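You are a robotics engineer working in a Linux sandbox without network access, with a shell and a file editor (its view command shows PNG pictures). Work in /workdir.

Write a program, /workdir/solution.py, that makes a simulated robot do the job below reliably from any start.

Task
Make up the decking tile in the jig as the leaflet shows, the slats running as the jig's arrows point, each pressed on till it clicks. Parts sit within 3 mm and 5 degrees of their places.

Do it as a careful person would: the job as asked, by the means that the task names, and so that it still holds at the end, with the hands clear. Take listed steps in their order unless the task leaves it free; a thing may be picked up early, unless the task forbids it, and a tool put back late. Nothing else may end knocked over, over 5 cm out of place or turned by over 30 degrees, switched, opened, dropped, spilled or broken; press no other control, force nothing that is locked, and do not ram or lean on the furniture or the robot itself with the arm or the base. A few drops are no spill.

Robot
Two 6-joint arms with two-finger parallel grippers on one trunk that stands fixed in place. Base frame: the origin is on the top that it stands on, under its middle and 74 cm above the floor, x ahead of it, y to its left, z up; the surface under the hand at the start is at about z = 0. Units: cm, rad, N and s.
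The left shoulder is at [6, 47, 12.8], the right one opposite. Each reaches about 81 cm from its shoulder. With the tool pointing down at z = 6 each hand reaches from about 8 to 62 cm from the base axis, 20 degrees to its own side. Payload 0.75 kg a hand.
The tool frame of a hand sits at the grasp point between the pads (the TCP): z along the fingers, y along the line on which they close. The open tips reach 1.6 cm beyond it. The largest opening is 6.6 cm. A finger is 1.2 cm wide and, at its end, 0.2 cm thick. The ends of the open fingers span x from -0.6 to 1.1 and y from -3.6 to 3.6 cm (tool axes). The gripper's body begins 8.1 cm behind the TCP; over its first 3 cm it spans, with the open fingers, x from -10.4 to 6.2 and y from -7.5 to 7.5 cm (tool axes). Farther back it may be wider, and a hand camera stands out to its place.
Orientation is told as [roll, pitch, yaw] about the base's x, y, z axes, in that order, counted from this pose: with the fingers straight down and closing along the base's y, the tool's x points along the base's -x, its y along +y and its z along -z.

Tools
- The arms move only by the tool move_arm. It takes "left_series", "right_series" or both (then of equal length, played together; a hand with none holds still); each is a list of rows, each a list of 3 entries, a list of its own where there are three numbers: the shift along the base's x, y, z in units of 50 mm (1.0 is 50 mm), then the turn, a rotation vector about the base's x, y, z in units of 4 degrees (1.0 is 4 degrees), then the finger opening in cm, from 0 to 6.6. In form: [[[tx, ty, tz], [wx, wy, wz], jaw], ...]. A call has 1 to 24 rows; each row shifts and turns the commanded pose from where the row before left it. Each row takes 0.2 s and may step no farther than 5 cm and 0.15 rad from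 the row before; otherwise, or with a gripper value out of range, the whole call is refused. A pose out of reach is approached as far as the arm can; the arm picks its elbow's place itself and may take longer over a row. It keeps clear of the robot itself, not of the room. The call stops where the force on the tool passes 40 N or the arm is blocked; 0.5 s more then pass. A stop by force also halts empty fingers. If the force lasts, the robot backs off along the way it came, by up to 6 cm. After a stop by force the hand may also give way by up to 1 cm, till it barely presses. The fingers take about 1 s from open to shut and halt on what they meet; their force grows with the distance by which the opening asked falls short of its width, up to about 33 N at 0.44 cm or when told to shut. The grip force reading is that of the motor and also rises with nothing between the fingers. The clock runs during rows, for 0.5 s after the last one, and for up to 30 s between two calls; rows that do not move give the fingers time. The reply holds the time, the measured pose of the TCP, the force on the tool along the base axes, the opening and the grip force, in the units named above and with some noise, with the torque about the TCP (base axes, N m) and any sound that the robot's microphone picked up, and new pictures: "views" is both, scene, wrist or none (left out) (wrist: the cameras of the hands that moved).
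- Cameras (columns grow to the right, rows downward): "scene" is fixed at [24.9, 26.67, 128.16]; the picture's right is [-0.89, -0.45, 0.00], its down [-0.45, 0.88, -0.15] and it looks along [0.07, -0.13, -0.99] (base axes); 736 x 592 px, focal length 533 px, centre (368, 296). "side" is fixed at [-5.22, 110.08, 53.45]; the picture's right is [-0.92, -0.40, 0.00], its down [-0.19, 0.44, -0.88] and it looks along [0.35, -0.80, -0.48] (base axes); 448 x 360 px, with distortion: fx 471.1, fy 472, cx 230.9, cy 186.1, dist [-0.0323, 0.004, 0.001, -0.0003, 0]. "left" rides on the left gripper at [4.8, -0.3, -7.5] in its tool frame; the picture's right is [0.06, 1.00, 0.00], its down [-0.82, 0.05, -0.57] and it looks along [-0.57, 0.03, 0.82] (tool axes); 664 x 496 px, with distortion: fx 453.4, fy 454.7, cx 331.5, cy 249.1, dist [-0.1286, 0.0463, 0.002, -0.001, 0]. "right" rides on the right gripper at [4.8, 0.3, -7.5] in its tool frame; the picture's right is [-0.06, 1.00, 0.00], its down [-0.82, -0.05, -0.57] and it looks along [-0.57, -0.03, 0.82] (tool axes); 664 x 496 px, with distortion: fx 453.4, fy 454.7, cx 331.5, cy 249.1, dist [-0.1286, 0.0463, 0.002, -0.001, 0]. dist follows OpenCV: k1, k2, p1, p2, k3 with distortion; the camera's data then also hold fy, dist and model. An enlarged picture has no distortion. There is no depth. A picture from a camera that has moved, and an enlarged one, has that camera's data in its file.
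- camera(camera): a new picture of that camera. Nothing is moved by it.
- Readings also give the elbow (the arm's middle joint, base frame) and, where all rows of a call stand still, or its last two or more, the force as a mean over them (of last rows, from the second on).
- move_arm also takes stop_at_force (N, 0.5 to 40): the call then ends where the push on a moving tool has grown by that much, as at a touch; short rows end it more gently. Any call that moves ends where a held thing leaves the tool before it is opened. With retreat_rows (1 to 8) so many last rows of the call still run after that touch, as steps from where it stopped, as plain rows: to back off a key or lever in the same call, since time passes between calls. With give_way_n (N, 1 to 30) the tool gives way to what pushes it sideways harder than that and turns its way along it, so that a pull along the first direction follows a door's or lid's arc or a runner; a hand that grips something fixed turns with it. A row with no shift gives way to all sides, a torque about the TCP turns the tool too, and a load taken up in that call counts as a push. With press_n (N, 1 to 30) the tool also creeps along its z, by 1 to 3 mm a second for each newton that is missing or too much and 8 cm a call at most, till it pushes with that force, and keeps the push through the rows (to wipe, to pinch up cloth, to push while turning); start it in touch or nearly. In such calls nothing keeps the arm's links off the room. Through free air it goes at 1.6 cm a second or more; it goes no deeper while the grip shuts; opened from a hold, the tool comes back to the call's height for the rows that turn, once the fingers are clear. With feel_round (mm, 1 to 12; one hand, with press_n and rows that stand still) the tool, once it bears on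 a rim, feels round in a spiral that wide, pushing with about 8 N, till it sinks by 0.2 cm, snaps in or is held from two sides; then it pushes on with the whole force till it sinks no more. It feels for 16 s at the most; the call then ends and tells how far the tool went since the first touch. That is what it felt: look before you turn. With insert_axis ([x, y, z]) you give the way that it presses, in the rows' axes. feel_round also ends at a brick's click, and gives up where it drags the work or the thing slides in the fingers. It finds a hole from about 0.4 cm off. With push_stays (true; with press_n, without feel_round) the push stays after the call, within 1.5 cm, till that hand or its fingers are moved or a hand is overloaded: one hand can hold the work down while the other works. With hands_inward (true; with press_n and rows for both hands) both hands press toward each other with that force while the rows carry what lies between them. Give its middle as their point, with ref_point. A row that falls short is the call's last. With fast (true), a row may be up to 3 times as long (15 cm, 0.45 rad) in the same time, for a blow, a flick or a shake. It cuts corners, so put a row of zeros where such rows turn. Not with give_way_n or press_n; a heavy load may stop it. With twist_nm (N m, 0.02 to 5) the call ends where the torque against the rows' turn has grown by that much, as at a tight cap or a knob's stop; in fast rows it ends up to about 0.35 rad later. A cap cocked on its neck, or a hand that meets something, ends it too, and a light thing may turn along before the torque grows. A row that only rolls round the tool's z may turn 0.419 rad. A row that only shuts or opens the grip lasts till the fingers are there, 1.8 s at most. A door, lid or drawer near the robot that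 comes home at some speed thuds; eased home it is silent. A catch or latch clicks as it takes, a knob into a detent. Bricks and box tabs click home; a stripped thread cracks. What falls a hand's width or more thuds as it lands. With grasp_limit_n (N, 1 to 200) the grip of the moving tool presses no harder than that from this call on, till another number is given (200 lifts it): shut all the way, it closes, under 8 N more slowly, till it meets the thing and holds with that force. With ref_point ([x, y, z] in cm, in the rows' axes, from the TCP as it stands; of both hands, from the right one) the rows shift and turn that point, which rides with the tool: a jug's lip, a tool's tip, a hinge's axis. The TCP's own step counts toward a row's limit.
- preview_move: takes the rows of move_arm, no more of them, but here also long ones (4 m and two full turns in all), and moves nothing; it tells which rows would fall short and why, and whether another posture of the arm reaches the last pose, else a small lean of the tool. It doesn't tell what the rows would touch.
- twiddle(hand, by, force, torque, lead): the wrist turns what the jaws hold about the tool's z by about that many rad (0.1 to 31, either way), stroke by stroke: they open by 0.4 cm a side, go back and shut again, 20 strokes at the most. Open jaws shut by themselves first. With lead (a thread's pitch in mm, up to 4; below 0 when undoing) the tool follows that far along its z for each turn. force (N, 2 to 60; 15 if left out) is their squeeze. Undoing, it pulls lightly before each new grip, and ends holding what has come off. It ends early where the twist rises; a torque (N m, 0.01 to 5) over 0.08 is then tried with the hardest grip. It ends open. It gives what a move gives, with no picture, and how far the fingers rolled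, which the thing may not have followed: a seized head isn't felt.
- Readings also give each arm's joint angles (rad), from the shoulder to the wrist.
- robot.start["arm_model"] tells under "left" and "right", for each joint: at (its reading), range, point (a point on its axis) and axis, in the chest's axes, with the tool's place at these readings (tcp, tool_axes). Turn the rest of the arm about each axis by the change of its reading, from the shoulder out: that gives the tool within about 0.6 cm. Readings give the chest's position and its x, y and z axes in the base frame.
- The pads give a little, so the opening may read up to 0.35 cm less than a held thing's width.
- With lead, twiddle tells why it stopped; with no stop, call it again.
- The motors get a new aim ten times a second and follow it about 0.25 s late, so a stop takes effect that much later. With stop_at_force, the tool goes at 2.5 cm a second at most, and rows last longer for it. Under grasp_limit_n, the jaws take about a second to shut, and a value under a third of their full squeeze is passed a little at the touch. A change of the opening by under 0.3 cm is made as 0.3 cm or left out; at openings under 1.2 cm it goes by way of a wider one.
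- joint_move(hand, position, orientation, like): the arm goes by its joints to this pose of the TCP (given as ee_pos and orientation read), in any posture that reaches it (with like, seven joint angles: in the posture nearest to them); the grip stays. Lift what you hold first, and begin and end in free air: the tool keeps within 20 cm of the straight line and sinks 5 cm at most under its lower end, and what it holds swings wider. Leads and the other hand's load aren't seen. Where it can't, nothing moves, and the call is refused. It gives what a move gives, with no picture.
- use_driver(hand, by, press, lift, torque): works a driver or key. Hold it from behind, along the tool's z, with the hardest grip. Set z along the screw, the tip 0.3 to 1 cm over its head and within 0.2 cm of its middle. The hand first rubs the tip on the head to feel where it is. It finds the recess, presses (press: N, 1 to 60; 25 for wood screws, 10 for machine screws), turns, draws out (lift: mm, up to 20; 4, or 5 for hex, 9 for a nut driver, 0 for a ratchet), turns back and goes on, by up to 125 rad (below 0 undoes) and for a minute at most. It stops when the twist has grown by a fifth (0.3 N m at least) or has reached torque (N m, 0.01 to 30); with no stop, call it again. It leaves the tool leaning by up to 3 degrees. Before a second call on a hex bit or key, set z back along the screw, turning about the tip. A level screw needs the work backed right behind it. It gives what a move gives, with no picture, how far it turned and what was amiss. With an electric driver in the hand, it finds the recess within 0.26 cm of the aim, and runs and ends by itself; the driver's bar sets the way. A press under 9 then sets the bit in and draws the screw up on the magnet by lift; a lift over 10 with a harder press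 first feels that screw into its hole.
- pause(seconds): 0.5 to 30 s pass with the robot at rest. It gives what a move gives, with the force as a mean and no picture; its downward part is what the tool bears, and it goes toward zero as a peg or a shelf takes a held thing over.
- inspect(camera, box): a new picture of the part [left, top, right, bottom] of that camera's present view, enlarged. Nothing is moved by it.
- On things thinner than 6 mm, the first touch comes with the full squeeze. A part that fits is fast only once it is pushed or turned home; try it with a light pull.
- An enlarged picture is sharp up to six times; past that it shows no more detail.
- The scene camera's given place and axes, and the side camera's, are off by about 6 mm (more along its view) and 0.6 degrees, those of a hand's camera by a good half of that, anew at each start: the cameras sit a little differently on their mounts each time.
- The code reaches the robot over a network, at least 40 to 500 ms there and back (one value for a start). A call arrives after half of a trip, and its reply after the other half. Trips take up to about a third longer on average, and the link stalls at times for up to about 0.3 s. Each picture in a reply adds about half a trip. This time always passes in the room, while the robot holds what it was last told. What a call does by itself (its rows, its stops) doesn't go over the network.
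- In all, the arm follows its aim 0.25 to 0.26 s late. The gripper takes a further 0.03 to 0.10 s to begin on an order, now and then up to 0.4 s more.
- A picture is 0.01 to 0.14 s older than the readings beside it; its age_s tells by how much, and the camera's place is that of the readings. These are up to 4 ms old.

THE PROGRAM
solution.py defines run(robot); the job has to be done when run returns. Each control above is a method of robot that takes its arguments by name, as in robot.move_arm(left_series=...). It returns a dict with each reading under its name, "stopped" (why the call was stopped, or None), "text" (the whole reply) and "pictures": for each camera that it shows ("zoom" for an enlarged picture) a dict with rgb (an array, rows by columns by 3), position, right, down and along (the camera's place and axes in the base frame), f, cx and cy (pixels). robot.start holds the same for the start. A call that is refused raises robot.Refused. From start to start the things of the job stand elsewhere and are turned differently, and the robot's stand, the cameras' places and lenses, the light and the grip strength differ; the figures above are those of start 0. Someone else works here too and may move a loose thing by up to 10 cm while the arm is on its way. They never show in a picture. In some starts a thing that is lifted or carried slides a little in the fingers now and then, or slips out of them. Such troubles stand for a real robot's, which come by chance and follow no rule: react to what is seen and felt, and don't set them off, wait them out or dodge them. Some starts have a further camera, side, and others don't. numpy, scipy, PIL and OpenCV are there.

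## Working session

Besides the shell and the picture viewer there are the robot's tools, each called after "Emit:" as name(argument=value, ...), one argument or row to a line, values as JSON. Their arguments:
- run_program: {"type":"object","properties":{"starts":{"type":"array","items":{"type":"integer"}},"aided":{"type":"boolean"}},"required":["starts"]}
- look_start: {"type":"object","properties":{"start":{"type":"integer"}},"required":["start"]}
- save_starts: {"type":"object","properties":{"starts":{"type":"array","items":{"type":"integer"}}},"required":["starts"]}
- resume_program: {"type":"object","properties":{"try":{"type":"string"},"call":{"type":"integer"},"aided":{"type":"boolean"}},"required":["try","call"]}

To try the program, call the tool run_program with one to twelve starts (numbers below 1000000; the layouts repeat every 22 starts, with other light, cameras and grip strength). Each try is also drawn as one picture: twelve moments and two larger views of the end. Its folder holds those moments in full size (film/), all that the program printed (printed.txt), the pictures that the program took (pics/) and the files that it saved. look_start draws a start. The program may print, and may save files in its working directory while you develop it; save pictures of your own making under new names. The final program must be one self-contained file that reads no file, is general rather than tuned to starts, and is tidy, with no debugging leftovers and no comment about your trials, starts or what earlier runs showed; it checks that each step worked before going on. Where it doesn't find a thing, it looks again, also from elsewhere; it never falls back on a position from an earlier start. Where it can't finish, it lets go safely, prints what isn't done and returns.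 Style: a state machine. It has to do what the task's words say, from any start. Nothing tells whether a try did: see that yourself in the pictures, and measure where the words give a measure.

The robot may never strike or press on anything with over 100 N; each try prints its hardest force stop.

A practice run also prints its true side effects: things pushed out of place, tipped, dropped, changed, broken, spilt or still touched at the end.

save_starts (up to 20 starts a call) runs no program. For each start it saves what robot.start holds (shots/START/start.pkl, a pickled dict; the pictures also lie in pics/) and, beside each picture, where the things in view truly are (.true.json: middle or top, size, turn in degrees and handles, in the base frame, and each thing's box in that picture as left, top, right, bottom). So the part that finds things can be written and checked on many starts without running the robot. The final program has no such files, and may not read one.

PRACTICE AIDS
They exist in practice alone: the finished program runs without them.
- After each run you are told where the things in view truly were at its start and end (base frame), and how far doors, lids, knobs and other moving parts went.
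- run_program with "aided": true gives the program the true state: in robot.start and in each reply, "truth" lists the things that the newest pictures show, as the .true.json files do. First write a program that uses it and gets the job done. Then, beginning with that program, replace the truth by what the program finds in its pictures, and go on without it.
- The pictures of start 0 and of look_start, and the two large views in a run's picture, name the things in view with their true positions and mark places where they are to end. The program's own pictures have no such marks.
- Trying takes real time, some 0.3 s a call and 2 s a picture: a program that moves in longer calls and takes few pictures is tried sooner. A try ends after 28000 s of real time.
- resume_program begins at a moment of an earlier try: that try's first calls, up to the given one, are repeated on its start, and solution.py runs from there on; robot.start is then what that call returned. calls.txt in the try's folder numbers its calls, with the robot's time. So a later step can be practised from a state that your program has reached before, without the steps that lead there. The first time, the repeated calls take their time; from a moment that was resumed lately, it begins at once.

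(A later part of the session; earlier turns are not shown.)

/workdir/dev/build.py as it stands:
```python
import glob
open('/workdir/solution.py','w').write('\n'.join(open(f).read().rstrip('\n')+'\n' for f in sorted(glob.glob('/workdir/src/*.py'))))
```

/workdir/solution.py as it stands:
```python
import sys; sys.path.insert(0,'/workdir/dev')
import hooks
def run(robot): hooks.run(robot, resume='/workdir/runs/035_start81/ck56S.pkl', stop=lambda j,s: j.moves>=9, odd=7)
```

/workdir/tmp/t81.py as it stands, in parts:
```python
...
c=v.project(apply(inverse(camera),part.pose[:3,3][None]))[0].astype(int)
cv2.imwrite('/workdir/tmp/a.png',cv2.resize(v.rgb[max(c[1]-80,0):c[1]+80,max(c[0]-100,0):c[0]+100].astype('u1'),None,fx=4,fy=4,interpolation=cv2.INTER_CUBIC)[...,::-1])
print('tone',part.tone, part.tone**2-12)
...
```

Emit:
resume_program(
  try="035_start81",
  call=56,
)

```text
start 81: the program ran to its end; ended at 497 s after 144 calls; force stops 0; side effects: none; picture: runs/036_start81/film.png
truly, at the start (base frame, cm): corner joiner middle [63.5, 41.3, 0.9], turned 37.0 degrees; tile mat middle [28.0, 51.4, 1.1], turned -167.0 degrees; tile mat middle [15.4, 27.6, 1.1], turned 14.0 degrees; tile mat middle [36.4, 31.8, 1.1], turned 20.0 degrees; tile mat middle [48.5, 55.4, 1.1], turned -4.0 degrees; dark slat middle [23.6, -10.3, 0.9], turned 80.0 degrees; pale slat middle [28.3, -33.6, 0.9], turned -90.0 degrees; dark slat middle [35.8, -27.1, 0.9], turned -91.0 degrees; dark slat middle [50.4, -10.6, 0.9], turned -79.0 degrees; pale slat middle [42.0, -14.6, 0.9], turned 84.0 degrees; dark slat middle [16.8, -30.7, 0.9], turned -169.0 degrees; dark slat middle [4.0, -10.0, 0.9], turned 166.0 degrees; pale slat middle [64.5, -29.2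, 0.9], turned 82.0 degrees; dark slat middle [42.4, -28.9, 0.9], turned -94.0 degrees; dark slat middle [57.4, -25.7, 0.9], turned -86.0 degrees; pale slat middle [35.0, -10.8, 0.9], turned -87.0 degrees
truly, at the end (base frame, cm): corner joiner middle [37.5, 10.0, 1.8], turned -1.0 degrees; tile mat middle [31.3, 16.4, 2.5], turned -90.0 degrees; tile mat middle [43.6, 3.6, 2.5], turned -90.0 degrees; tile mat middle [31.2, 3.8, 2.5], turned 0.0 degrees; tile mat middle [43.9, 16.3, 2.5], turned 0.0 degrees; dark slat middle [23.6, -10.3, 0.9], turned 80.0 degrees; pale slat middle [28.3, -33.6, 0.9], turned -90.0 degrees; dark slat middle [35.8, -27.1, 0.9], turned -91.0 degrees; dark slat middle [50.4, -10.6, 0.9], turned -79.0 degrees; pale slat middle [43.6, 3.6, 3.8], turned 90.0 degrees; dark slat middle [16.8, -30.7, 0.9], turned -169.0 degrees; dark slat middle [4.0, -10.0, 0.9], turned 166.0 degrees; pale slat middle [64.5, -29.2, 0.9], turned 82.0 degrees; dark slat middle [42.4, -28.9, 0.9], turned -94.0 degrees; dark slat middle [57.4, -25.7, 0.9], turned -86.0 degrees; pale slat middle [31.2, 3.8, 3.8], turned 0.0 degrees
!! APPROACH SURVEY 61
moves 9 calls 200 real 209
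```

```bash
cd /workdir && python dev/build.py && cp -r src tmp/src_037 && wc solution.py && python -m pyflakes solution.py 2>&1 | head; awk 'length>120' solution.py | wc -l; sed -n 1,40p solution.py; grep -nE "open\(|pickle|/workdir|hooks|truth|print\(" solution.py
```

```text
 2041 11957 99531 solution.py
python3.13: No module named pyflakes
0
"""Makes up a decking tile in its jig: the joiner, the four mats, the pale slats, then the dark ones.

The scene camera finds the parts. The hands' cameras measure them closely, by fitting models of their
edges, and from the same fits the arms learn where they truly are. A part that no one arm can take to
its place is passed on by way of the table, and one that is out of reach is pushed nearer first.
The state machine, Job, is at the end of the file.
"""

import collections
import enum
import itertools

import cv2
import numpy as np

# ---------------------------------------------------------------- geometry (cm, rad)

DOWN = np.diag([-1.0, 1.0, -1.0])  # tool axes with the fingers straight down


def rot_x(a):
    c, s = np.cos(a), np.sin(a)
    return np.array([[1, 0, 0], [0, c, -s], [0, s, c]])


def rot_y(a):
    c, s = np.cos(a), np.sin(a)
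    return np.array([[c, 0, s], [0, 1, 0], [-s, 0, c]])


def rot_z(a):
    c, s = np.cos(a), np.sin(a)
    return np.array([[c, -s, 0], [s, c, 0], [0, 0, 1]])


def rotation(vector):
    return cv2.Rodrigues(np.array(vector, float))[0]


def rotation_vector(R):
2031:            print(f'Not done, since {self.trouble}. Still to be fitted:',
2034:            print('The tile is made up, and every slat has clicked.')
```

Emit:
run_program(
  starts=[20,21,100,101,110,111,114,116,118,128,181,105],
)

```text
start 20: the program ran to its end; ended at 1217 s after 521 calls; force stops 0; side effects: none; picture: runs/037_start20/film.png
truly, at the start (base frame, cm): corner joiner middle [54.6, 23.0, 0.9], turned -78.0 degrees; tile mat middle [24.4, 54.4, 1.1], turned 103.0 degrees; tile mat middle [12.9, 27.2, 1.1], turned -15.0 degrees; tile mat middle [44.1, 34.4, 1.1], turned -96.0 degrees; tile mat middle [52.5, 55.2, 1.1], turned -129.0 degrees; dark slat middle [12.7, -12.5, 0.9], turned -86.0 degrees; pale slat middle [23.4, -25.6, 0.9], turned -121.0 degrees; dark slat middle [42.1, -41.0, 0.9], turned -62.0 degrees; dark slat middle [55.7, -5.8, 0.9], turned -82.0 degrees; pale slat middle [48.9, -13.5, 0.9], turned -90.0 degrees; dark slat middle [26.4, -41.7, 0.9], turned 21.0 degrees; dark slat middle [15.3, 11.1, 0.9], turned -88.0 degrees; pale slat middle [42.0, -13.0, 0.9], turned -96.0 degrees; dark slat middle [36.0, -27.2, 0.9], turned 21.0 degrees; dark slat middle [54.2, -34.6, 0.9], turned -97.0 degrees; pale slat middle [33.0, -15.0, 0.9], turned -93.0 degrees
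truly, at the end (base frame, cm): corner joiner middle [37.5, 10.0, 1.8], turned -91.0 degrees; tile mat middle [31.4, 16.2, 2.5], turned 90.0 degrees; tile mat middle [43.7, 3.7, 2.5], turned -90.0 degrees; tile mat middle [31.2, 3.6, 2.5], turned 180.0 degrees; tile mat middle [43.9, 16.2, 2.5], turned 180.0 degrees; dark slat middle [43.9, 20.3, 3.8], turned 0.0 degrees; pale slat middle [43.9, 16.2, 3.8], turned 0.0 degrees; dark slat middle [31.2, -0.5, 3.8], turned 0.0 degrees; dark slat middle [43.9, 12.1, 3.8], turned 180.0 degrees; pale slat middle [43.7, 3.7, 3.8], turned -90.0 degrees; dark slat middle [35.5, 16.1, 3.8], turned 90.0 degrees; dark slat middle [27.3, 16.2, 3.8], turned -90.0 degrees; pale slat middle [31.2, 3.6, 3.8], turned 0.0 degrees; dark slat middle [31.2, 7.7, 3.8], turned 0.0 degrees; dark slat middle [39.6, 3.7, 3.8], turned 90.0 degrees; pale slat middle [31.4, 16.2, 3.8], turned -90.0 degrees
The tile is made up, and every slat has clicked.

start 21: the program ran to its end; ended at 1305 s after 463 calls; force stops 2, the hardest at 40 N; side effects: none; picture: runs/037_start21/film.png
truly, at the start (base frame, cm): corner joiner middle [51.7, 8.6, 0.9], turned -75.0 degrees; tile mat middle [18.8, 30.9, 1.1], turned -165.0 degrees; tile mat middle [21.4, 12.6, 1.1], turned 144.0 degrees; tile mat middle [39.3, 12.1, 1.1], turned -106.0 degrees; tile mat middle [56.4, 25.4, 1.1], turned -107.0 degrees; dark slat middle [25.9, -34.9, 0.9], turned 10.0 degrees; pale slat middle [29.9, -49.9, 0.9], turned -92.0 degrees; dark slat middle [36.5, -47.7, 0.9], turned -95.0 degrees; dark slat middle [71.7, -46.5, 0.9], turned -70.0 degrees; pale slat middle [52.0, -31.1, 0.9], turned -105.0 degrees; dark slat middle [22.8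, -51.1, 0.9], turned -83.0 degrees; dark slat middle [13.3, -27.3, 0.9], turned -100.0 degrees; pale slat middle [43.5, -31.2, 0.9], turned -95.0 degrees; dark slat middle [42.3, -48.7, 0.9], turned -92.0 degrees; dark slat middle [60.0, -46.8, 0.9], turned 47.0 degrees; pale slat middle [36.8, -32.7, 0.9], turned -81.0 degrees
truly, at the end (base frame, cm): corner joiner middle [37.4, -10.1, 1.8], turned -90.0 degrees; tile mat middle [31.2, -3.7, 2.5], turned 90.0 degrees; tile mat middle [31.2, -16.2, 2.5], turned 180.0 degrees; tile mat middle [43.6, -4.0, 2.5], turned 180.0 degrees; tile mat middle [43.8, -16.4, 2.5], turned 90.0 degrees; dark slat middle [31.2, -20.3, 3.8], turned 0.0 degrees; pale slat middle [43.6, -4.0, 3.8], turned 0.0 degrees; dark slat middle [39.7, -16.4, 3.8], turned -90.0 degrees; dark slat middle [43.6, 0.1, 3.8], turned 180.0 degrees; pale slat middle [31.2, -16.2, 3.8], turned -180.0 degrees; dark slat middle [43.6, -8.1, 3.8], turned 180.0 degrees; dark slat middle [27.1, -3.7, 3.8], turned -91.0 degrees; pale slat middle [31.2, -3.7, 3.8], turned -90.0 degrees; dark slat middle [47.9, -16.4, 3.8], turned -90.0 degrees; dark slat middle [31.2, -12.1, 3.8], turned 0.0 degrees; pale slat middle [43.8, -16.4, 3.8], turned -90.0 degrees
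The tile is made up, and every slat has clicked.

start 100: the program ran to its end; ended at 1239 s after 519 calls; force stops 0; side effects: none; picture: runs/037_start100/film.png
truly, at the start (base frame, cm): corner joiner middle [58.1, 39.0, 0.9], turned -81.0 degrees; tile mat middle [23.7, 56.6, 1.1], turned 174.0 degrees; tile mat middle [10.2, 23.1, 1.1], turned 55.0 degrees; tile mat middle [30.4, 33.0, 1.1], turned -68.0 degrees; tile mat middle [50.7, 53.1, 1.1], turned -154.0 degrees; dark slat middle [19.9, -9.4, 0.9], turned 126.0 degrees; pale slat middle [29.7, -31.2, 0.9], turned -91.0 degrees; dark slat middle [36.3, -24.1, 0.9], turned -86.0 degrees; dark slat middle [52.3, -11.4, 0.9], turned -90.0 degrees; pale slat middle [63.5, -22.1, 0.9], turned 35.0 degrees; dark slat middle [20.2, -27.6, 0.9], turned -100.0 degrees; dark slat middle [31.5, -10.3, 0.9], turned 119.0 degrees; pale slat middle [43.7, -14.2, 0.9], turned -105.0 degrees; dark slat middle [43.4, -29.3, 0.9], turned -89.0 degrees; dark slat middle [47.8, -44.2, 0.9], turned -152.0 degrees; pale slat middle [6.9, -22.1, 0.9], turned -57.0 degrees
truly, at the end (base frame, cm): corner joiner middle [37.4, 10.0, 1.8], turned -90.0 degrees; tile mat middle [31.1, 3.7, 2.5], turned 180.0 degrees; tile mat middle [43.6, 3.9, 2.5], turned -90.0 degrees; tile mat middle [31.3, 16.3, 2.5], turned -90.0 degrees; tile mat middle [43.8, 16.3, 2.5], turned 180.0 degrees; dark slat middle [43.8, 20.4, 3.8], turned -180.0 degrees; pale slat middle [43.8, 16.3, 3.8], turned 0.0 degrees; dark slat middle [35.4, 16.3, 3.8], turned -90.0 degrees; dark slat middle [47.7, 3.8, 3.8], turned -90.0 degrees; pale slat middle [43.6, 3.9, 3.8], turned 90.0 degrees; dark slat middle [31.1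, -0.4, 3.8], turned 180.0 degrees; dark slat middle [31.2, 7.8, 3.8], turned -180.0 degrees; pale slat middle [31.1, 3.7, 3.8], turned 0.0 degrees; dark slat middle [39.5, 3.9, 3.8], turned 90.0 degrees; dark slat middle [43.8, 12.2, 3.8], turned 180.0 degrees; pale slat middle [31.3, 16.3, 3.8], turned -90.0 degrees
The tile is made up, and every slat has clicked.

start 101: the program ran to its end; ended at 1217 s after 470 calls; force stops 1, the hardest at 40 N; side effects: none; picture: runs/037_start101/film.png
truly, at the start (base frame, cm): corner joiner middle [56.0, 36.5, 0.9], turned 30.0 degrees; tile mat middle [24.2, 58.8, 1.1], turned 129.0 degrees; tile mat middle [22.5, 30.1, 1.1], turned 105.0 degrees; tile mat middle [42.8, 33.0, 1.1], turned -178.0 degrees; tile mat middle [57.4, 52.1, 1.1], turned 85.0 degrees; dark slat middle [13.7, -12.5, 0.9], turned 161.0 degrees; pale slat middle [29.0, -35.3, 0.9], turned 105.0 degrees; dark slat middle [36.5, -29.6, 0.9], turned -83.0 degrees; dark slat middle [55.5, -13.5, 0.9], turned -92.0 degrees; pale slat middle [63.3, -24.7, 0.9], turned 72.0 degrees; dark slat middle [13.1, -27.0, 0.9], turned 95.0 degrees; dark slat middle [30.8, -13.4, 0.9], turned -95.0 degrees; pale slat middle [41.2, -12.2, 0.9], turned -31.0 degrees; dark slat middle [42.5, -28.1, 0.9], turned 89.0 degrees; dark slat middle [54.5, -28.8, 0.9], turned -90.0 degrees; pale slat middle [14.2, 6.4, 0.9], turned -58.0 degrees
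truly, at the end (base frame, cm): corner joiner middle [37.4, 10.0, 1.8], turned -1.0 degrees; tile mat middle [43.6, 3.6, 2.5], turned -90.0 degrees; tile mat middle [31.2, 3.7, 2.5], turned 180.0 degrees; tile mat middle [43.8, 16.3, 2.5], turned -180.0 degrees; tile mat middle [31.3, 16.2, 2.5], turned 90.0 degrees; dark slat middle [43.8, 20.4, 3.8], turned 1.0 degrees; pale slat middle [43.8, 16.3, 3.8], turned -180.0 degrees; dark slat middle [43.8, 12.2, 3.8], turned 0.0 degrees; dark slat middle [47.7, 3.6, 3.8], turned -90.0 degrees; pale slat middle [43.6, 3.6, 3.8], turned 90.0 degrees; dark slat middle [31.1, -0.4, 3.8], turned 180.0 degrees; dark slat middle [39.5, 3.7, 3.8], turned -90.0 degrees; pale slat middle [31.2, 3.7, 3.8], turned 0.0 degrees; dark slat middle [31.2, 7.8, 3.8], turned 180.0 degrees; dark slat middle [35.4, 16.2, 3.8], turned -90.0 degrees; pale slat middle [31.3, 16.2, 3.8], turned -90.0 degrees
The tile is made up, and every slat has clicked.

start 110: the program ran to its end; ended at 1167 s after 477 calls; force stops 0; side effects: none; picture: runs/037_start110/film.png
truly, at the start (base frame, cm): corner joiner middle [36.5, 43.6, 0.9], turned -63.0 degrees; tile mat middle [34.1, 58.9, 1.1], turned 76.0 degrees; tile mat middle [16.4, 27.3, 1.1], turned -120.0 degrees; tile mat middle [41.3, 31.1, 1.1], turned 5.0 degrees; tile mat middle [60.2, 47.6, 1.1], turned 56.0 degrees; dark slat middle [25.5, -12.3, 0.9], turned -87.0 degrees; pale slat middle [5.0, -24.4, 0.9], turned -135.0 degrees; dark slat middle [41.1, -32.9, 0.9], turned 91.0 degrees; dark slat middle [68.3, -15.6, 0.9], turned 32.0 degrees; pale slat middle [51.8, -11.8, 0.9], turned -96.0 degrees; dark slat middle [24.0, -26.9, 0.9], turned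 -71.0 degrees; dark slat middle [33.1, -13.1, 0.9], turned 78.0 degrees; pale slat middle [44.4, -12.2, 0.9], turned -103.0 degrees; dark slat middle [10.1, -5.7, 0.9], turned 66.0 degrees; dark slat middle [71.7, -31.8, 0.9], turned -54.0 degrees; pale slat middle [17.8, 9.5, 0.9], turned 88.0 degrees
truly, at the end (base frame, cm): corner joiner middle [37.5, 10.0, 1.8], turned -91.0 degrees; tile mat middle [31.2, 3.7, 2.5], turned 0.0 degrees; tile mat middle [31.3, 16.3, 2.5], turned -90.0 degrees; tile mat middle [43.9, 16.2, 2.5], turned 0.0 degrees; tile mat middle [43.6, 3.6, 2.5], turned 90.0 degrees; dark slat middle [27.2, 16.3, 3.8], turned -90.0 degrees; pale slat middle [43.9, 16.2, 3.8], turned 180.0 degrees; dark slat middle [31.1, -0.4, 3.8], turned 180.0 degrees; dark slat middle [47.7, 3.6, 3.8], turned 90.0 degrees; pale slat middle [43.6, 3.6, 3.8], turned -90.0 degrees; dark slat middle [35.4, 16.3, 3.8], turned -90.0 degrees; dark slat middle [31.2, 7.8, 3.8], turned 180.0 degrees; pale slat middle [31.2, 3.7, 3.8], turned 180.0 degrees; dark slat middle [43.9, 12.1, 3.8], turned 180.0 degrees; dark slat middle [43.9, 20.3, 3.8], turned -180.0 degrees; pale slat middle [31.3, 16.3, 3.8], turned 90.0 degrees
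The tile is made up, and every slat has clicked.

start 111: the program ran to its end; ended at 1388 s after 515 calls; force stops 0; side effects: none; picture: runs/037_start111/film.png
truly, at the start (base frame, cm): corner joiner middle [57.5, 32.7, 0.9], turned -170.0 degrees; tile mat middle [23.7, 54.9, 1.1], turned -56.0 degrees; tile mat middle [15.1, 29.5, 1.1], turned -140.0 degrees; tile mat middle [38.5, 33.4, 1.1], turned -76.0 degrees; tile mat middle [43.6, 49.0, 1.1], turned -91.0 degrees; dark slat middle [13.6, -2.8, 0.9], turned -114.0 degrees; pale slat middle [17.4, -19.5, 0.9], turned -118.0 degrees; dark slat middle [30.7, -28.3, 0.9], turned 58.0 degrees; dark slat middle [72.0, -33.1, 0.9], turned 91.0 degrees; pale slat middle [48.9, -10.5, 0.9], turned -101.0 degrees; dark slat middle [4.6, -25.6, 0.9], turned 53.0 degrees; dark slat middle [28.3, -12.8, 0.9], turned -104.0 degrees; pale slat middle [42.1, -11.9, 0.9], turned -93.0 degrees; dark slat middle [41.3, -33.6, 0.9], turned -111.0 degrees; dark slat middle [55.9, -27.5, 0.9], turned -79.0 degrees; pale slat middle [35.3, -13.8, 0.9], turned -87.0 degrees
truly, at the end (base frame, cm): corner joiner middle [37.5, 10.0, 1.8], turned 179.0 degrees; tile mat middle [43.8, 16.3, 2.5], turned 0.0 degrees; tile mat middle [31.2, 3.6, 2.5], turned 180.0 degrees; tile mat middle [31.3, 16.2, 2.5], turned -90.0 degrees; tile mat middle [43.6, 3.6, 2.5], turned 90.0 degrees; dark slat middle [43.8, 12.2, 3.8], turned 0.0 degrees; pale slat middle [43.8, 16.3, 3.8], turned -180.0 degrees; dark slat middle [31.1, -0.5, 3.8], turned 0.0 degrees; dark slat middle [47.7, 3.6, 3.8], turned -90.0 degrees; pale slat middle [31.2, 3.6, 3.8], turned 180.0 degrees; dark slat middle [43.8,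 20.4, 3.8], turned 0.0 degrees; dark slat middle [39.5, 3.7, 3.8], turned -90.0 degrees; pale slat middle [31.3, 16.2, 3.8], turned -90.0 degrees; dark slat middle [31.2, 7.7, 3.8], turned 180.0 degrees; dark slat middle [35.4, 16.1, 3.8], turned -91.0 degrees; pale slat middle [43.6, 3.6, 3.8], turned -90.0 degrees
The tile is made up, and every slat has clicked.

start 114: the program ran to its end; ended at 1527 s after 579 calls; force stops 1, the hardest at 40 N; side effects: none; picture: runs/037_start114/film.png
truly, at the start (base frame, cm): corner joiner middle [57.2, 42.5, 0.9], turned 105.0 degrees; tile mat middle [24.7, 59.5, 1.1], turned 116.0 degrees; tile mat middle [21.2, 32.2, 1.1], turned 174.0 degrees; tile mat middle [44.0, 35.1, 1.1], turned -23.0 degrees; tile mat middle [61.0, 56.0, 1.1], turned -45.0 degrees; dark slat middle [12.3, -4.2, 0.9], turned -178.0 degrees; pale slat middle [33.2, -29.6, 0.9], turned -107.0 degrees; dark slat middle [3.9, -17.0, 0.9], turned 100.0 degrees; dark slat middle [54.5, -8.1, 0.9], turned -90.0 degrees; pale slat middle [44.7, -13.0, 0.9], turned -112.0 degrees; dark slat middle [19.3, -26.8, 0.9], turned -54.0 degrees; dark slat middle [28.7, -11.2, 0.9], turned -103.0 degrees; pale slat middle [73.4, -21.4, 0.9], turned 121.0 degrees; dark slat middle [41.6, -33.5, 0.9], turned -87.0 degrees; dark slat middle [58.4, -29.3, 0.9], turned -115.0 degrees; pale slat middle [36.9, -15.6, 0.9], turned -87.0 degrees
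truly, at the end (base frame, cm): corner joiner middle [37.4, 10.0, 1.8], turned 90.0 degrees; tile mat middle [31.3, 16.2, 2.5], turned 90.0 degrees; tile mat middle [31.2, 3.7, 2.5], turned -180.0 degrees; tile mat middle [43.8, 16.2, 2.5], turned 0.0 degrees; tile mat middle [43.6, 3.8, 2.5], turned -90.0 degrees; dark slat middle [31.2, 7.8, 3.8], turned -180.0 degrees; pale slat middle [31.3, 16.2, 3.8], turned -90.0 degrees; dark slat middle [47.7, 3.8, 3.8], turned -90.0 degrees; dark slat middle [43.8, 20.3, 3.8], turned 0.0 degrees; pale slat middle [43.6, 3.8, 3.8], turned -90.0 degrees; dark slat middle [27.2, 16.2, 3.8], turned -90.0 degrees; dark slat middle [31.2, -0.4, 3.8], turned -180.0 degrees; pale slat middle [43.8, 16.2, 3.8], turned -180.0 degrees; dark slat middle [35.4, 16.2, 3.8], turned -90.0 degrees; dark slat middle [43.8, 12.1, 3.8], turned -180.0 degrees; pale slat middle [31.2, 3.7, 3.8], turned 0.0 degrees
The tile is made up, and every slat has clicked.

start 116: the program ran to its end; ended at 1285 s after 524 calls; force stops 0; side effects: none; picture: runs/037_start116/film.png
truly, at the start (base frame, cm): corner joiner middle [64.2, 38.8, 0.9], turned 145.0 degrees; tile mat middle [27.0, 58.0, 1.1], turned 5.0 degrees; tile mat middle [15.0, 21.1, 1.1], turned 35.0 degrees; tile mat middle [49.3, 34.2, 1.1], turned -10.0 degrees; tile mat middle [55.1, 54.4, 1.1], turned 25.0 degrees; dark slat middle [14.3, -1.9, 0.9], turned 46.0 degrees; pale slat middle [33.8, -36.5, 0.9], turned 120.0 degrees; dark slat middle [65.7, -24.7, 0.9], turned 120.0 degrees; dark slat middle [55.6, -12.7, 0.9], turned -100.0 degrees; pale slat middle [48.9, -12.1, 0.9], turned -91.0 degrees; dark slat middle [23.1, -28.3, 0.9],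 turned -77.0 degrees; dark slat middle [11.9, -19.6, 0.9], turned 54.0 degrees; pale slat middle [42.0, -14.4, 0.9], turned -103.0 degrees; dark slat middle [42.7, -32.4, 0.9], turned -89.0 degrees; dark slat middle [49.6, -45.1, 0.9], turned 8.0 degrees; pale slat middle [26.4, -12.1, 0.9], turned 105.0 degrees
truly, at the end (base frame, cm): corner joiner middle [37.4, 10.0, 1.8], turned 180.0 degrees; tile mat middle [31.2, 3.7, 2.5], turned 0.0 degrees; tile mat middle [43.6, 3.9, 2.5], turned -90.0 degrees; tile mat middle [31.2, 16.2, 2.5], turned -89.0 degrees; tile mat middle [43.8, 16.3, 2.5], turned 0.0 degrees; dark slat middle [31.1, 7.8, 3.8], turned 0.0 degrees; pale slat middle [43.8, 16.3, 3.8], turned -180.0 degrees; dark slat middle [47.7, 3.9, 3.8], turned 90.0 degrees; dark slat middle [43.8, 20.4, 3.8], turned -180.0 degrees; pale slat middle [43.6, 3.9, 3.8], turned -90.0 degrees; dark slat middle [31.2, -0.4, 3.8], turned 0.0 degrees; dark slat middle [43.8, 12.2, 3.8], turned 0.0 degrees; pale slat middle [31.2, 16.2, 3.8], turned -89.0 degrees; dark slat middle [39.5, 3.9, 3.8], turned 90.0 degrees; dark slat middle [27.1, 16.2, 3.8], turned 91.0 degrees; pale slat middle [31.2, 3.7, 3.8], turned -180.0 degrees
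The tile is made up, and every slat has clicked.

start 118: the program ran to its end; ended at 1376 s after 499 calls; force stops 0; side effects: none; picture: runs/037_start118/film.png
truly, at the start (base frame, cm): corner joiner middle [50.7, 39.4, 0.9], turned -54.0 degrees; tile mat middle [26.8, 53.7, 1.1], turned 177.0 degrees; tile mat middle [13.4, 26.6, 1.1], turned -109.0 degrees; tile mat middle [38.2, 30.6, 1.1], turned 86.0 degrees; tile mat middle [56.3, 53.2, 1.1], turned -112.0 degrees; dark slat middle [17.7, -11.5, 0.9], turned 51.0 degrees; pale slat middle [29.0, -25.4, 0.9], turned -91.0 degrees; dark slat middle [39.4, -27.3, 0.9], turned -115.0 degrees; dark slat middle [55.5, -13.5, 0.9], turned -92.0 degrees; pale slat middle [63.6, -18.9, 0.9], turned 120.0 degrees; dark slat middle [17.7, -27.5, 0.9], turned -151.0 degrees; dark slat middle [13.2, 7.1, 0.9], turned 154.0 degrees; pale slat middle [45.3, -12.3, 0.9], turned 156.0 degrees; dark slat middle [36.1, -42.5, 0.9], turned -32.0 degrees; dark slat middle [65.1, -33.9, 0.9], turned -25.0 degrees; pale slat middle [30.5, -7.9, 0.9], turned 2.0 degrees
truly, at the end (base frame, cm): corner joiner middle [37.4, 10.0, 1.8], turned -90.0 degrees; tile mat middle [43.8, 16.2, 2.5], turned 180.0 degrees; tile mat middle [31.3, 16.2, 2.5], turned -90.0 degrees; tile mat middle [43.6, 3.8, 2.5], turned -90.0 degrees; tile mat middle [31.1, 3.7, 2.5], turned 180.0 degrees; dark slat middle [27.2, 16.2, 3.8], turned 90.0 degrees; pale slat middle [31.3, 16.2, 3.8], turned -90.0 degrees; dark slat middle [43.8, 12.1, 3.8], turned 0.0 degrees; dark slat middle [43.8, 20.3, 3.8], turned 0.0 degrees; pale slat middle [43.8, 16.2, 3.8], turned 180.0 degrees; dark slat middle [31.1, -0.4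, 3.8], turned 180.0 degrees; dark slat middle [31.2, 7.8, 3.8], turned 180.0 degrees; pale slat middle [31.1, 3.7, 3.8], turned 180.0 degrees; dark slat middle [35.4, 16.2, 3.8], turned -90.0 degrees; dark slat middle [47.7, 3.8, 3.8], turned 90.0 degrees; pale slat middle [43.6, 3.8, 3.8], turned 90.0 degrees
The tile is made up, and every slat has clicked.

start 128: the program ran to its end; ended at 1054 s after 435 calls; force stops 0; side effects: none; picture: runs/037_start128/film.png
truly, at the start (base frame, cm): corner joiner middle [61.9, 27.8, 0.9], turned 71.0 degrees; tile mat middle [25.8, 40.5, 1.1], turned -171.0 degrees; tile mat middle [20.1, 14.4, 1.1], turned 15.0 degrees; tile mat middle [39.8, 16.5, 1.1], turned -93.0 degrees; tile mat middle [50.7, 43.3, 1.1], turned 179.0 degrees; dark slat middle [2.9, -27.4, 0.9], turned 68.0 degrees; pale slat middle [29.8, -41.2, 0.9], turned 95.0 degrees; dark slat middle [36.8, -42.5, 0.9], turned -87.0 degrees; dark slat middle [55.3, -24.4, 0.9], turned -88.0 degrees; pale slat middle [48.6, -26.8, 0.9], turned -91.0 degrees; dark slat middle [23.9, -54.6, 0.9], turned -150.0 degrees; dark slat middle [15.6, -3.0, 0.9], turned -86.0 degrees; pale slat middle [42.2, -28.0, 0.9], turned -89.0 degrees; dark slat middle [70.6, -41.8, 0.9], turned -78.0 degrees; dark slat middle [57.6, -46.9, 0.9], turned -59.0 degrees; pale slat middle [16.9, -18.0, 0.9], turned 117.0 degrees
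truly, at the end (base frame, cm): corner joiner middle [37.4, -5.1, 1.8], turned 0.0 degrees; tile mat middle [31.1, -11.2, 2.5], turned -180.0 degrees; tile mat middle [31.2, 1.3, 2.5], turned 90.0 degrees; tile mat middle [43.7, -11.4, 2.5], turned -90.0 degrees; tile mat middle [43.6, 1.2, 2.5], turned -180.0 degrees; dark slat middle [43.6, 5.3, 3.8], turned -180.0 degrees; pale slat middle [43.6, 1.2, 3.8], turned 0.0 degrees; dark slat middle [39.6, -11.3, 3.8], turned -90.0 degrees; dark slat middle [27.1, 1.3, 3.8], turned -90.0 degrees; pale slat middle [31.1, -11.2, 3.8], turned -180.0 degrees; dark slat middle [47.8, -11.4, 3.8], turned 90.0 degrees; dark slat middle [35.3, 1.3, 3.8], turned -90.0 degrees; pale slat middle [43.7, -11.4, 3.8], turned -90.0 degrees; dark slat middle [43.6, -2.9, 3.8], turned 0.0 degrees; dark slat middle [31.1, -7.1, 3.8], turned 0.0 degrees; pale slat middle [31.2, 1.3, 3.8], turned 90.0 degrees
The tile is made up, and every slat has clicked.

start 181: the program ran to its end; ended at 1746 s after 670 calls; force stops 0; side effects: none; picture: runs/037_start181/film.png
truly, at the start (base frame, cm): corner joiner middle [54.1, 39.8, 0.9], turned -62.0 degrees; tile mat middle [32.2, 50.8, 1.1], turned 10.0 degrees; tile mat middle [23.2, 30.9, 1.1], turned -71.0 degrees; tile mat middle [41.2, 31.6, 1.1], turned -83.0 degrees; tile mat middle [55.0, 52.0, 1.1], turned 101.0 degrees; dark slat middle [18.3, 4.9, 0.9], turned -56.0 degrees; pale slat middle [31.6, -22.4, 0.9], turned -96.0 degrees; dark slat middle [13.3, -25.3, 0.9], turned -100.0 degrees; dark slat middle [56.5, -13.7, 0.9], turned -97.0 degrees; pale slat middle [50.4, -15.2, 0.9], turned -87.0 degrees; dark slat middle [23.6, -25.6, 0.9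], turned -69.0 degrees; dark slat middle [22.4, -36.6, 0.9], turned 171.0 degrees; pale slat middle [55.5, 1.4, 0.9], turned 90.0 degrees; dark slat middle [40.6, -18.6, 0.9], turned -103.0 degrees; dark slat middle [60.7, -36.5, 0.9], turned 151.0 degrees; pale slat middle [41.8, -33.6, 0.9], turned 102.0 degrees
truly, at the end (base frame, cm): corner joiner middle [37.5, 10.0, 1.8], turned -91.0 degrees; tile mat middle [43.8, 16.2, 2.5], turned 0.0 degrees; tile mat middle [43.6, 3.6, 2.5], turned -90.0 degrees; tile mat middle [31.2, 3.6, 2.5], turned 0.0 degrees; tile mat middle [31.4, 16.2, 2.5], turned 90.0 degrees; dark slat middle [27.3, 16.2, 3.8], turned -90.0 degrees; pale slat middle [43.8, 16.2, 3.8], turned -180.0 degrees; dark slat middle [35.5, 16.2, 3.8], turned -90.0 degrees; dark slat middle [43.8, 20.3, 3.8], turned 0.0 degrees; pale slat middle [31.4, 16.2, 3.8], turned -90.0 degrees; dark slat middle [43.8, 12.1, 3.8], turned 0.0 degrees; dark slat middle [39.5, 3.6, 3.8], turned 90.0 degrees; pale slat middle [43.6, 3.6, 3.8], turned 90.0 degrees; dark slat middle [31.2, -0.5, 3.8], turned 180.0 degrees; dark slat middle [31.2, 7.7, 3.8], turned 0.0 degrees; pale slat middle [31.2, 3.6, 3.8], turned -180.0 degrees
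The tile is made up, and every slat has clicked.

start 105: the program ran to its end; ended at 1231 s after 473 calls; force stops 1, the hardest at 40 N; side effects: none; picture: runs/037_start105/film.png
truly, at the start (base frame, cm): corner joiner middle [53.6, 22.1, 0.9], turned 96.0 degrees; tile mat middle [29.3, 46.9, 1.1], turned -134.0 degrees; tile mat middle [25.5, 21.3, 1.1], turned 76.0 degrees; tile mat middle [41.8, 21.8, 1.1], turned -97.0 degrees; tile mat middle [63.3, 37.6, 1.1], turned -137.0 degrees; dark slat middle [23.6, -22.2, 0.9], turned -92.0 degrees; pale slat middle [16.7, -14.8, 0.9], turned 105.0 degrees; dark slat middle [33.1, -36.5, 0.9], turned 43.0 degrees; dark slat middle [62.8, -26.1, 0.9], turned -4.0 degrees; pale slat middle [50.2, -23.2, 0.9], turned 82.0 degrees; dark slat middle [13.8, -29.6, 0.9], turned -36.0 degrees; dark slat middle [29.4, -23.4, 0.9], turned -92.0 degrees; pale slat middle [66.8, -37.2, 0.9], turned 78.0 degrees; dark slat middle [42.8, -35.7, 0.9], turned -88.0 degrees; dark slat middle [57.5, -38.9, 0.9], turned -100.0 degrees; pale slat middle [42.2, -20.9, 0.9], turned -80.0 degrees
truly, at the end (base frame, cm): corner joiner middle [37.4, -0.1, 1.8], turned 90.0 degrees; tile mat middle [31.2, -6.4, 2.5], turned 0.0 degrees; tile mat middle [43.7, 6.0, 2.5], turned 0.0 degrees; tile mat middle [31.2, 6.1, 2.5], turned -90.0 degrees; tile mat middle [43.7, -6.4, 2.5], turned -90.0 degrees; dark slat middle [43.7, 1.9, 3.8], turned 180.0 degrees; pale slat middle [31.2, 6.1, 3.8], turned 90.0 degrees; dark slat middle [31.2, -2.3, 3.8], turned 0.0 degrees; dark slat middle [47.8, -6.4, 3.8], turned 90.0 degrees; pale slat middle [43.7, -6.4, 3.8], turned -90.0 degrees; dark slat middle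 [43.7, 10.1, 3.8], turned 180.0 degrees; dark slat middle [27.1, 6.1, 3.8], turned 90.0 degrees; pale slat middle [43.7, 6.0, 3.8], turned 0.0 degrees; dark slat middle [35.3, 6.1, 3.8], turned 90.0 degrees; dark slat middle [39.6, -6.3, 3.8], turned -90.0 degrees; pale slat middle [31.2, -6.4, 3.8], turned 0.0 degrees
The tile is made up, and every slat has clicked.
```

```bash
cd /workdir && cp solution.py tmp/solution_037.py; ls runs/037_start20 runs/037_start20/film; head -5 runs/037_start20/calls.txt; cut -d' ' -f4- runs/037_start21/calls.txt | sort | uniq -c | sort -rn | head; cat runs/037_start21/printed.txt
```

```text
runs/037_start20:
calls.txt
film
film.png
pics
printed.txt
solution.py

runs/037_start20/film:
00_0s.png
01_55s.png
02_141s.png
03_208s.png
04_298s.png
05_429s.png
06_575s.png
07_686s.png
08_776s.png
09_908s.png
10_1112s.png
11_1217s.png
1 2.7 s move_arm
2 8.1 s move_arm
3 11.6 s move_arm
4 17.1 s move_arm
5 17.2 s camera
    440 move_arm
     23 camera
The tile is made up, and every slat has clicked.
```

View /workdir/runs/037_start21/film.png

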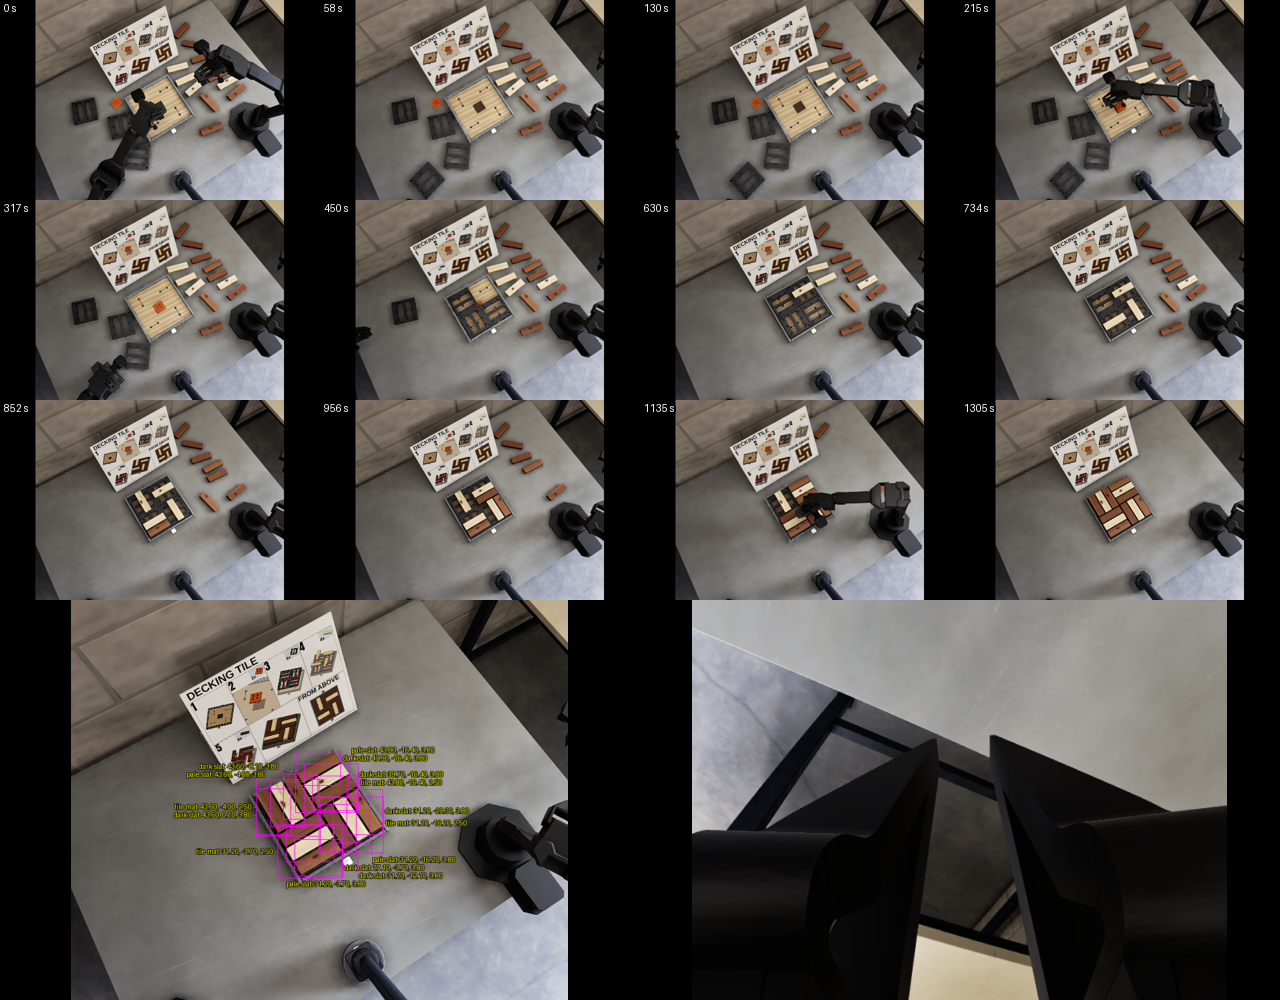

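```bash
cd /workdir && cat > tmp/ends.py <<'E'
import sys,glob,cv2,numpy as np,json
ims=[]
for d in sorted(glob.glob(f'/workdir/runs/{sys.argv[1]}_start*'),key=lambda s:int(s.split('start')[1])):
    im=cv2.imread(sorted(glob.glob(d+'/film/*.png'))[-1]); h,w=im.shape[:2]
    b,g,r=np.moveaxis(im.astype(float),2,0); m=((r>1.35*g)&(r>1.6*b)&(r>50)).astype('f4'); m=cv2.blur(m,(w//7,w//7)); y,x=np.unravel_index(m.argmax(),m.shape)
    s=int(w*.15); x=np.clip(x,s,w-s); y=np.clip(y,s,h-s)
    c=cv2.resize(im[y-s:y+s,x-s:x+s],(380,380),interpolation=cv2.INTER_CUBIC); cv2.putText(c,d.split('_')[-1],(5,20),0,.7,(0,255,0),2); ims.append(c)
while len(ims)%4: ims.append(ims[0]*0)
cv2.imwrite('/workdir/tmp/a.png',np.vstack([np.hstack(ims[k:k+4]) for k in range(0,len(ims),4)]))
E
python tmp/ends.py 037; for d in runs/037_start*; do echo $d $(grep -c camera $d/calls.txt) $(ls $d/pics | wc -l); done
```

```text
runs/037_start100 27 300
runs/037_start101 25 284
runs/037_start105 22 262
runs/037_start110 25 278
runs/037_start111 28 310
runs/037_start114 35 336
runs/037_start116 28 300
runs/037_start118 27 286
runs/037_start128 23 256
runs/037_start181 40 336
runs/037_start20 27 296
runs/037_start21 23 268
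```

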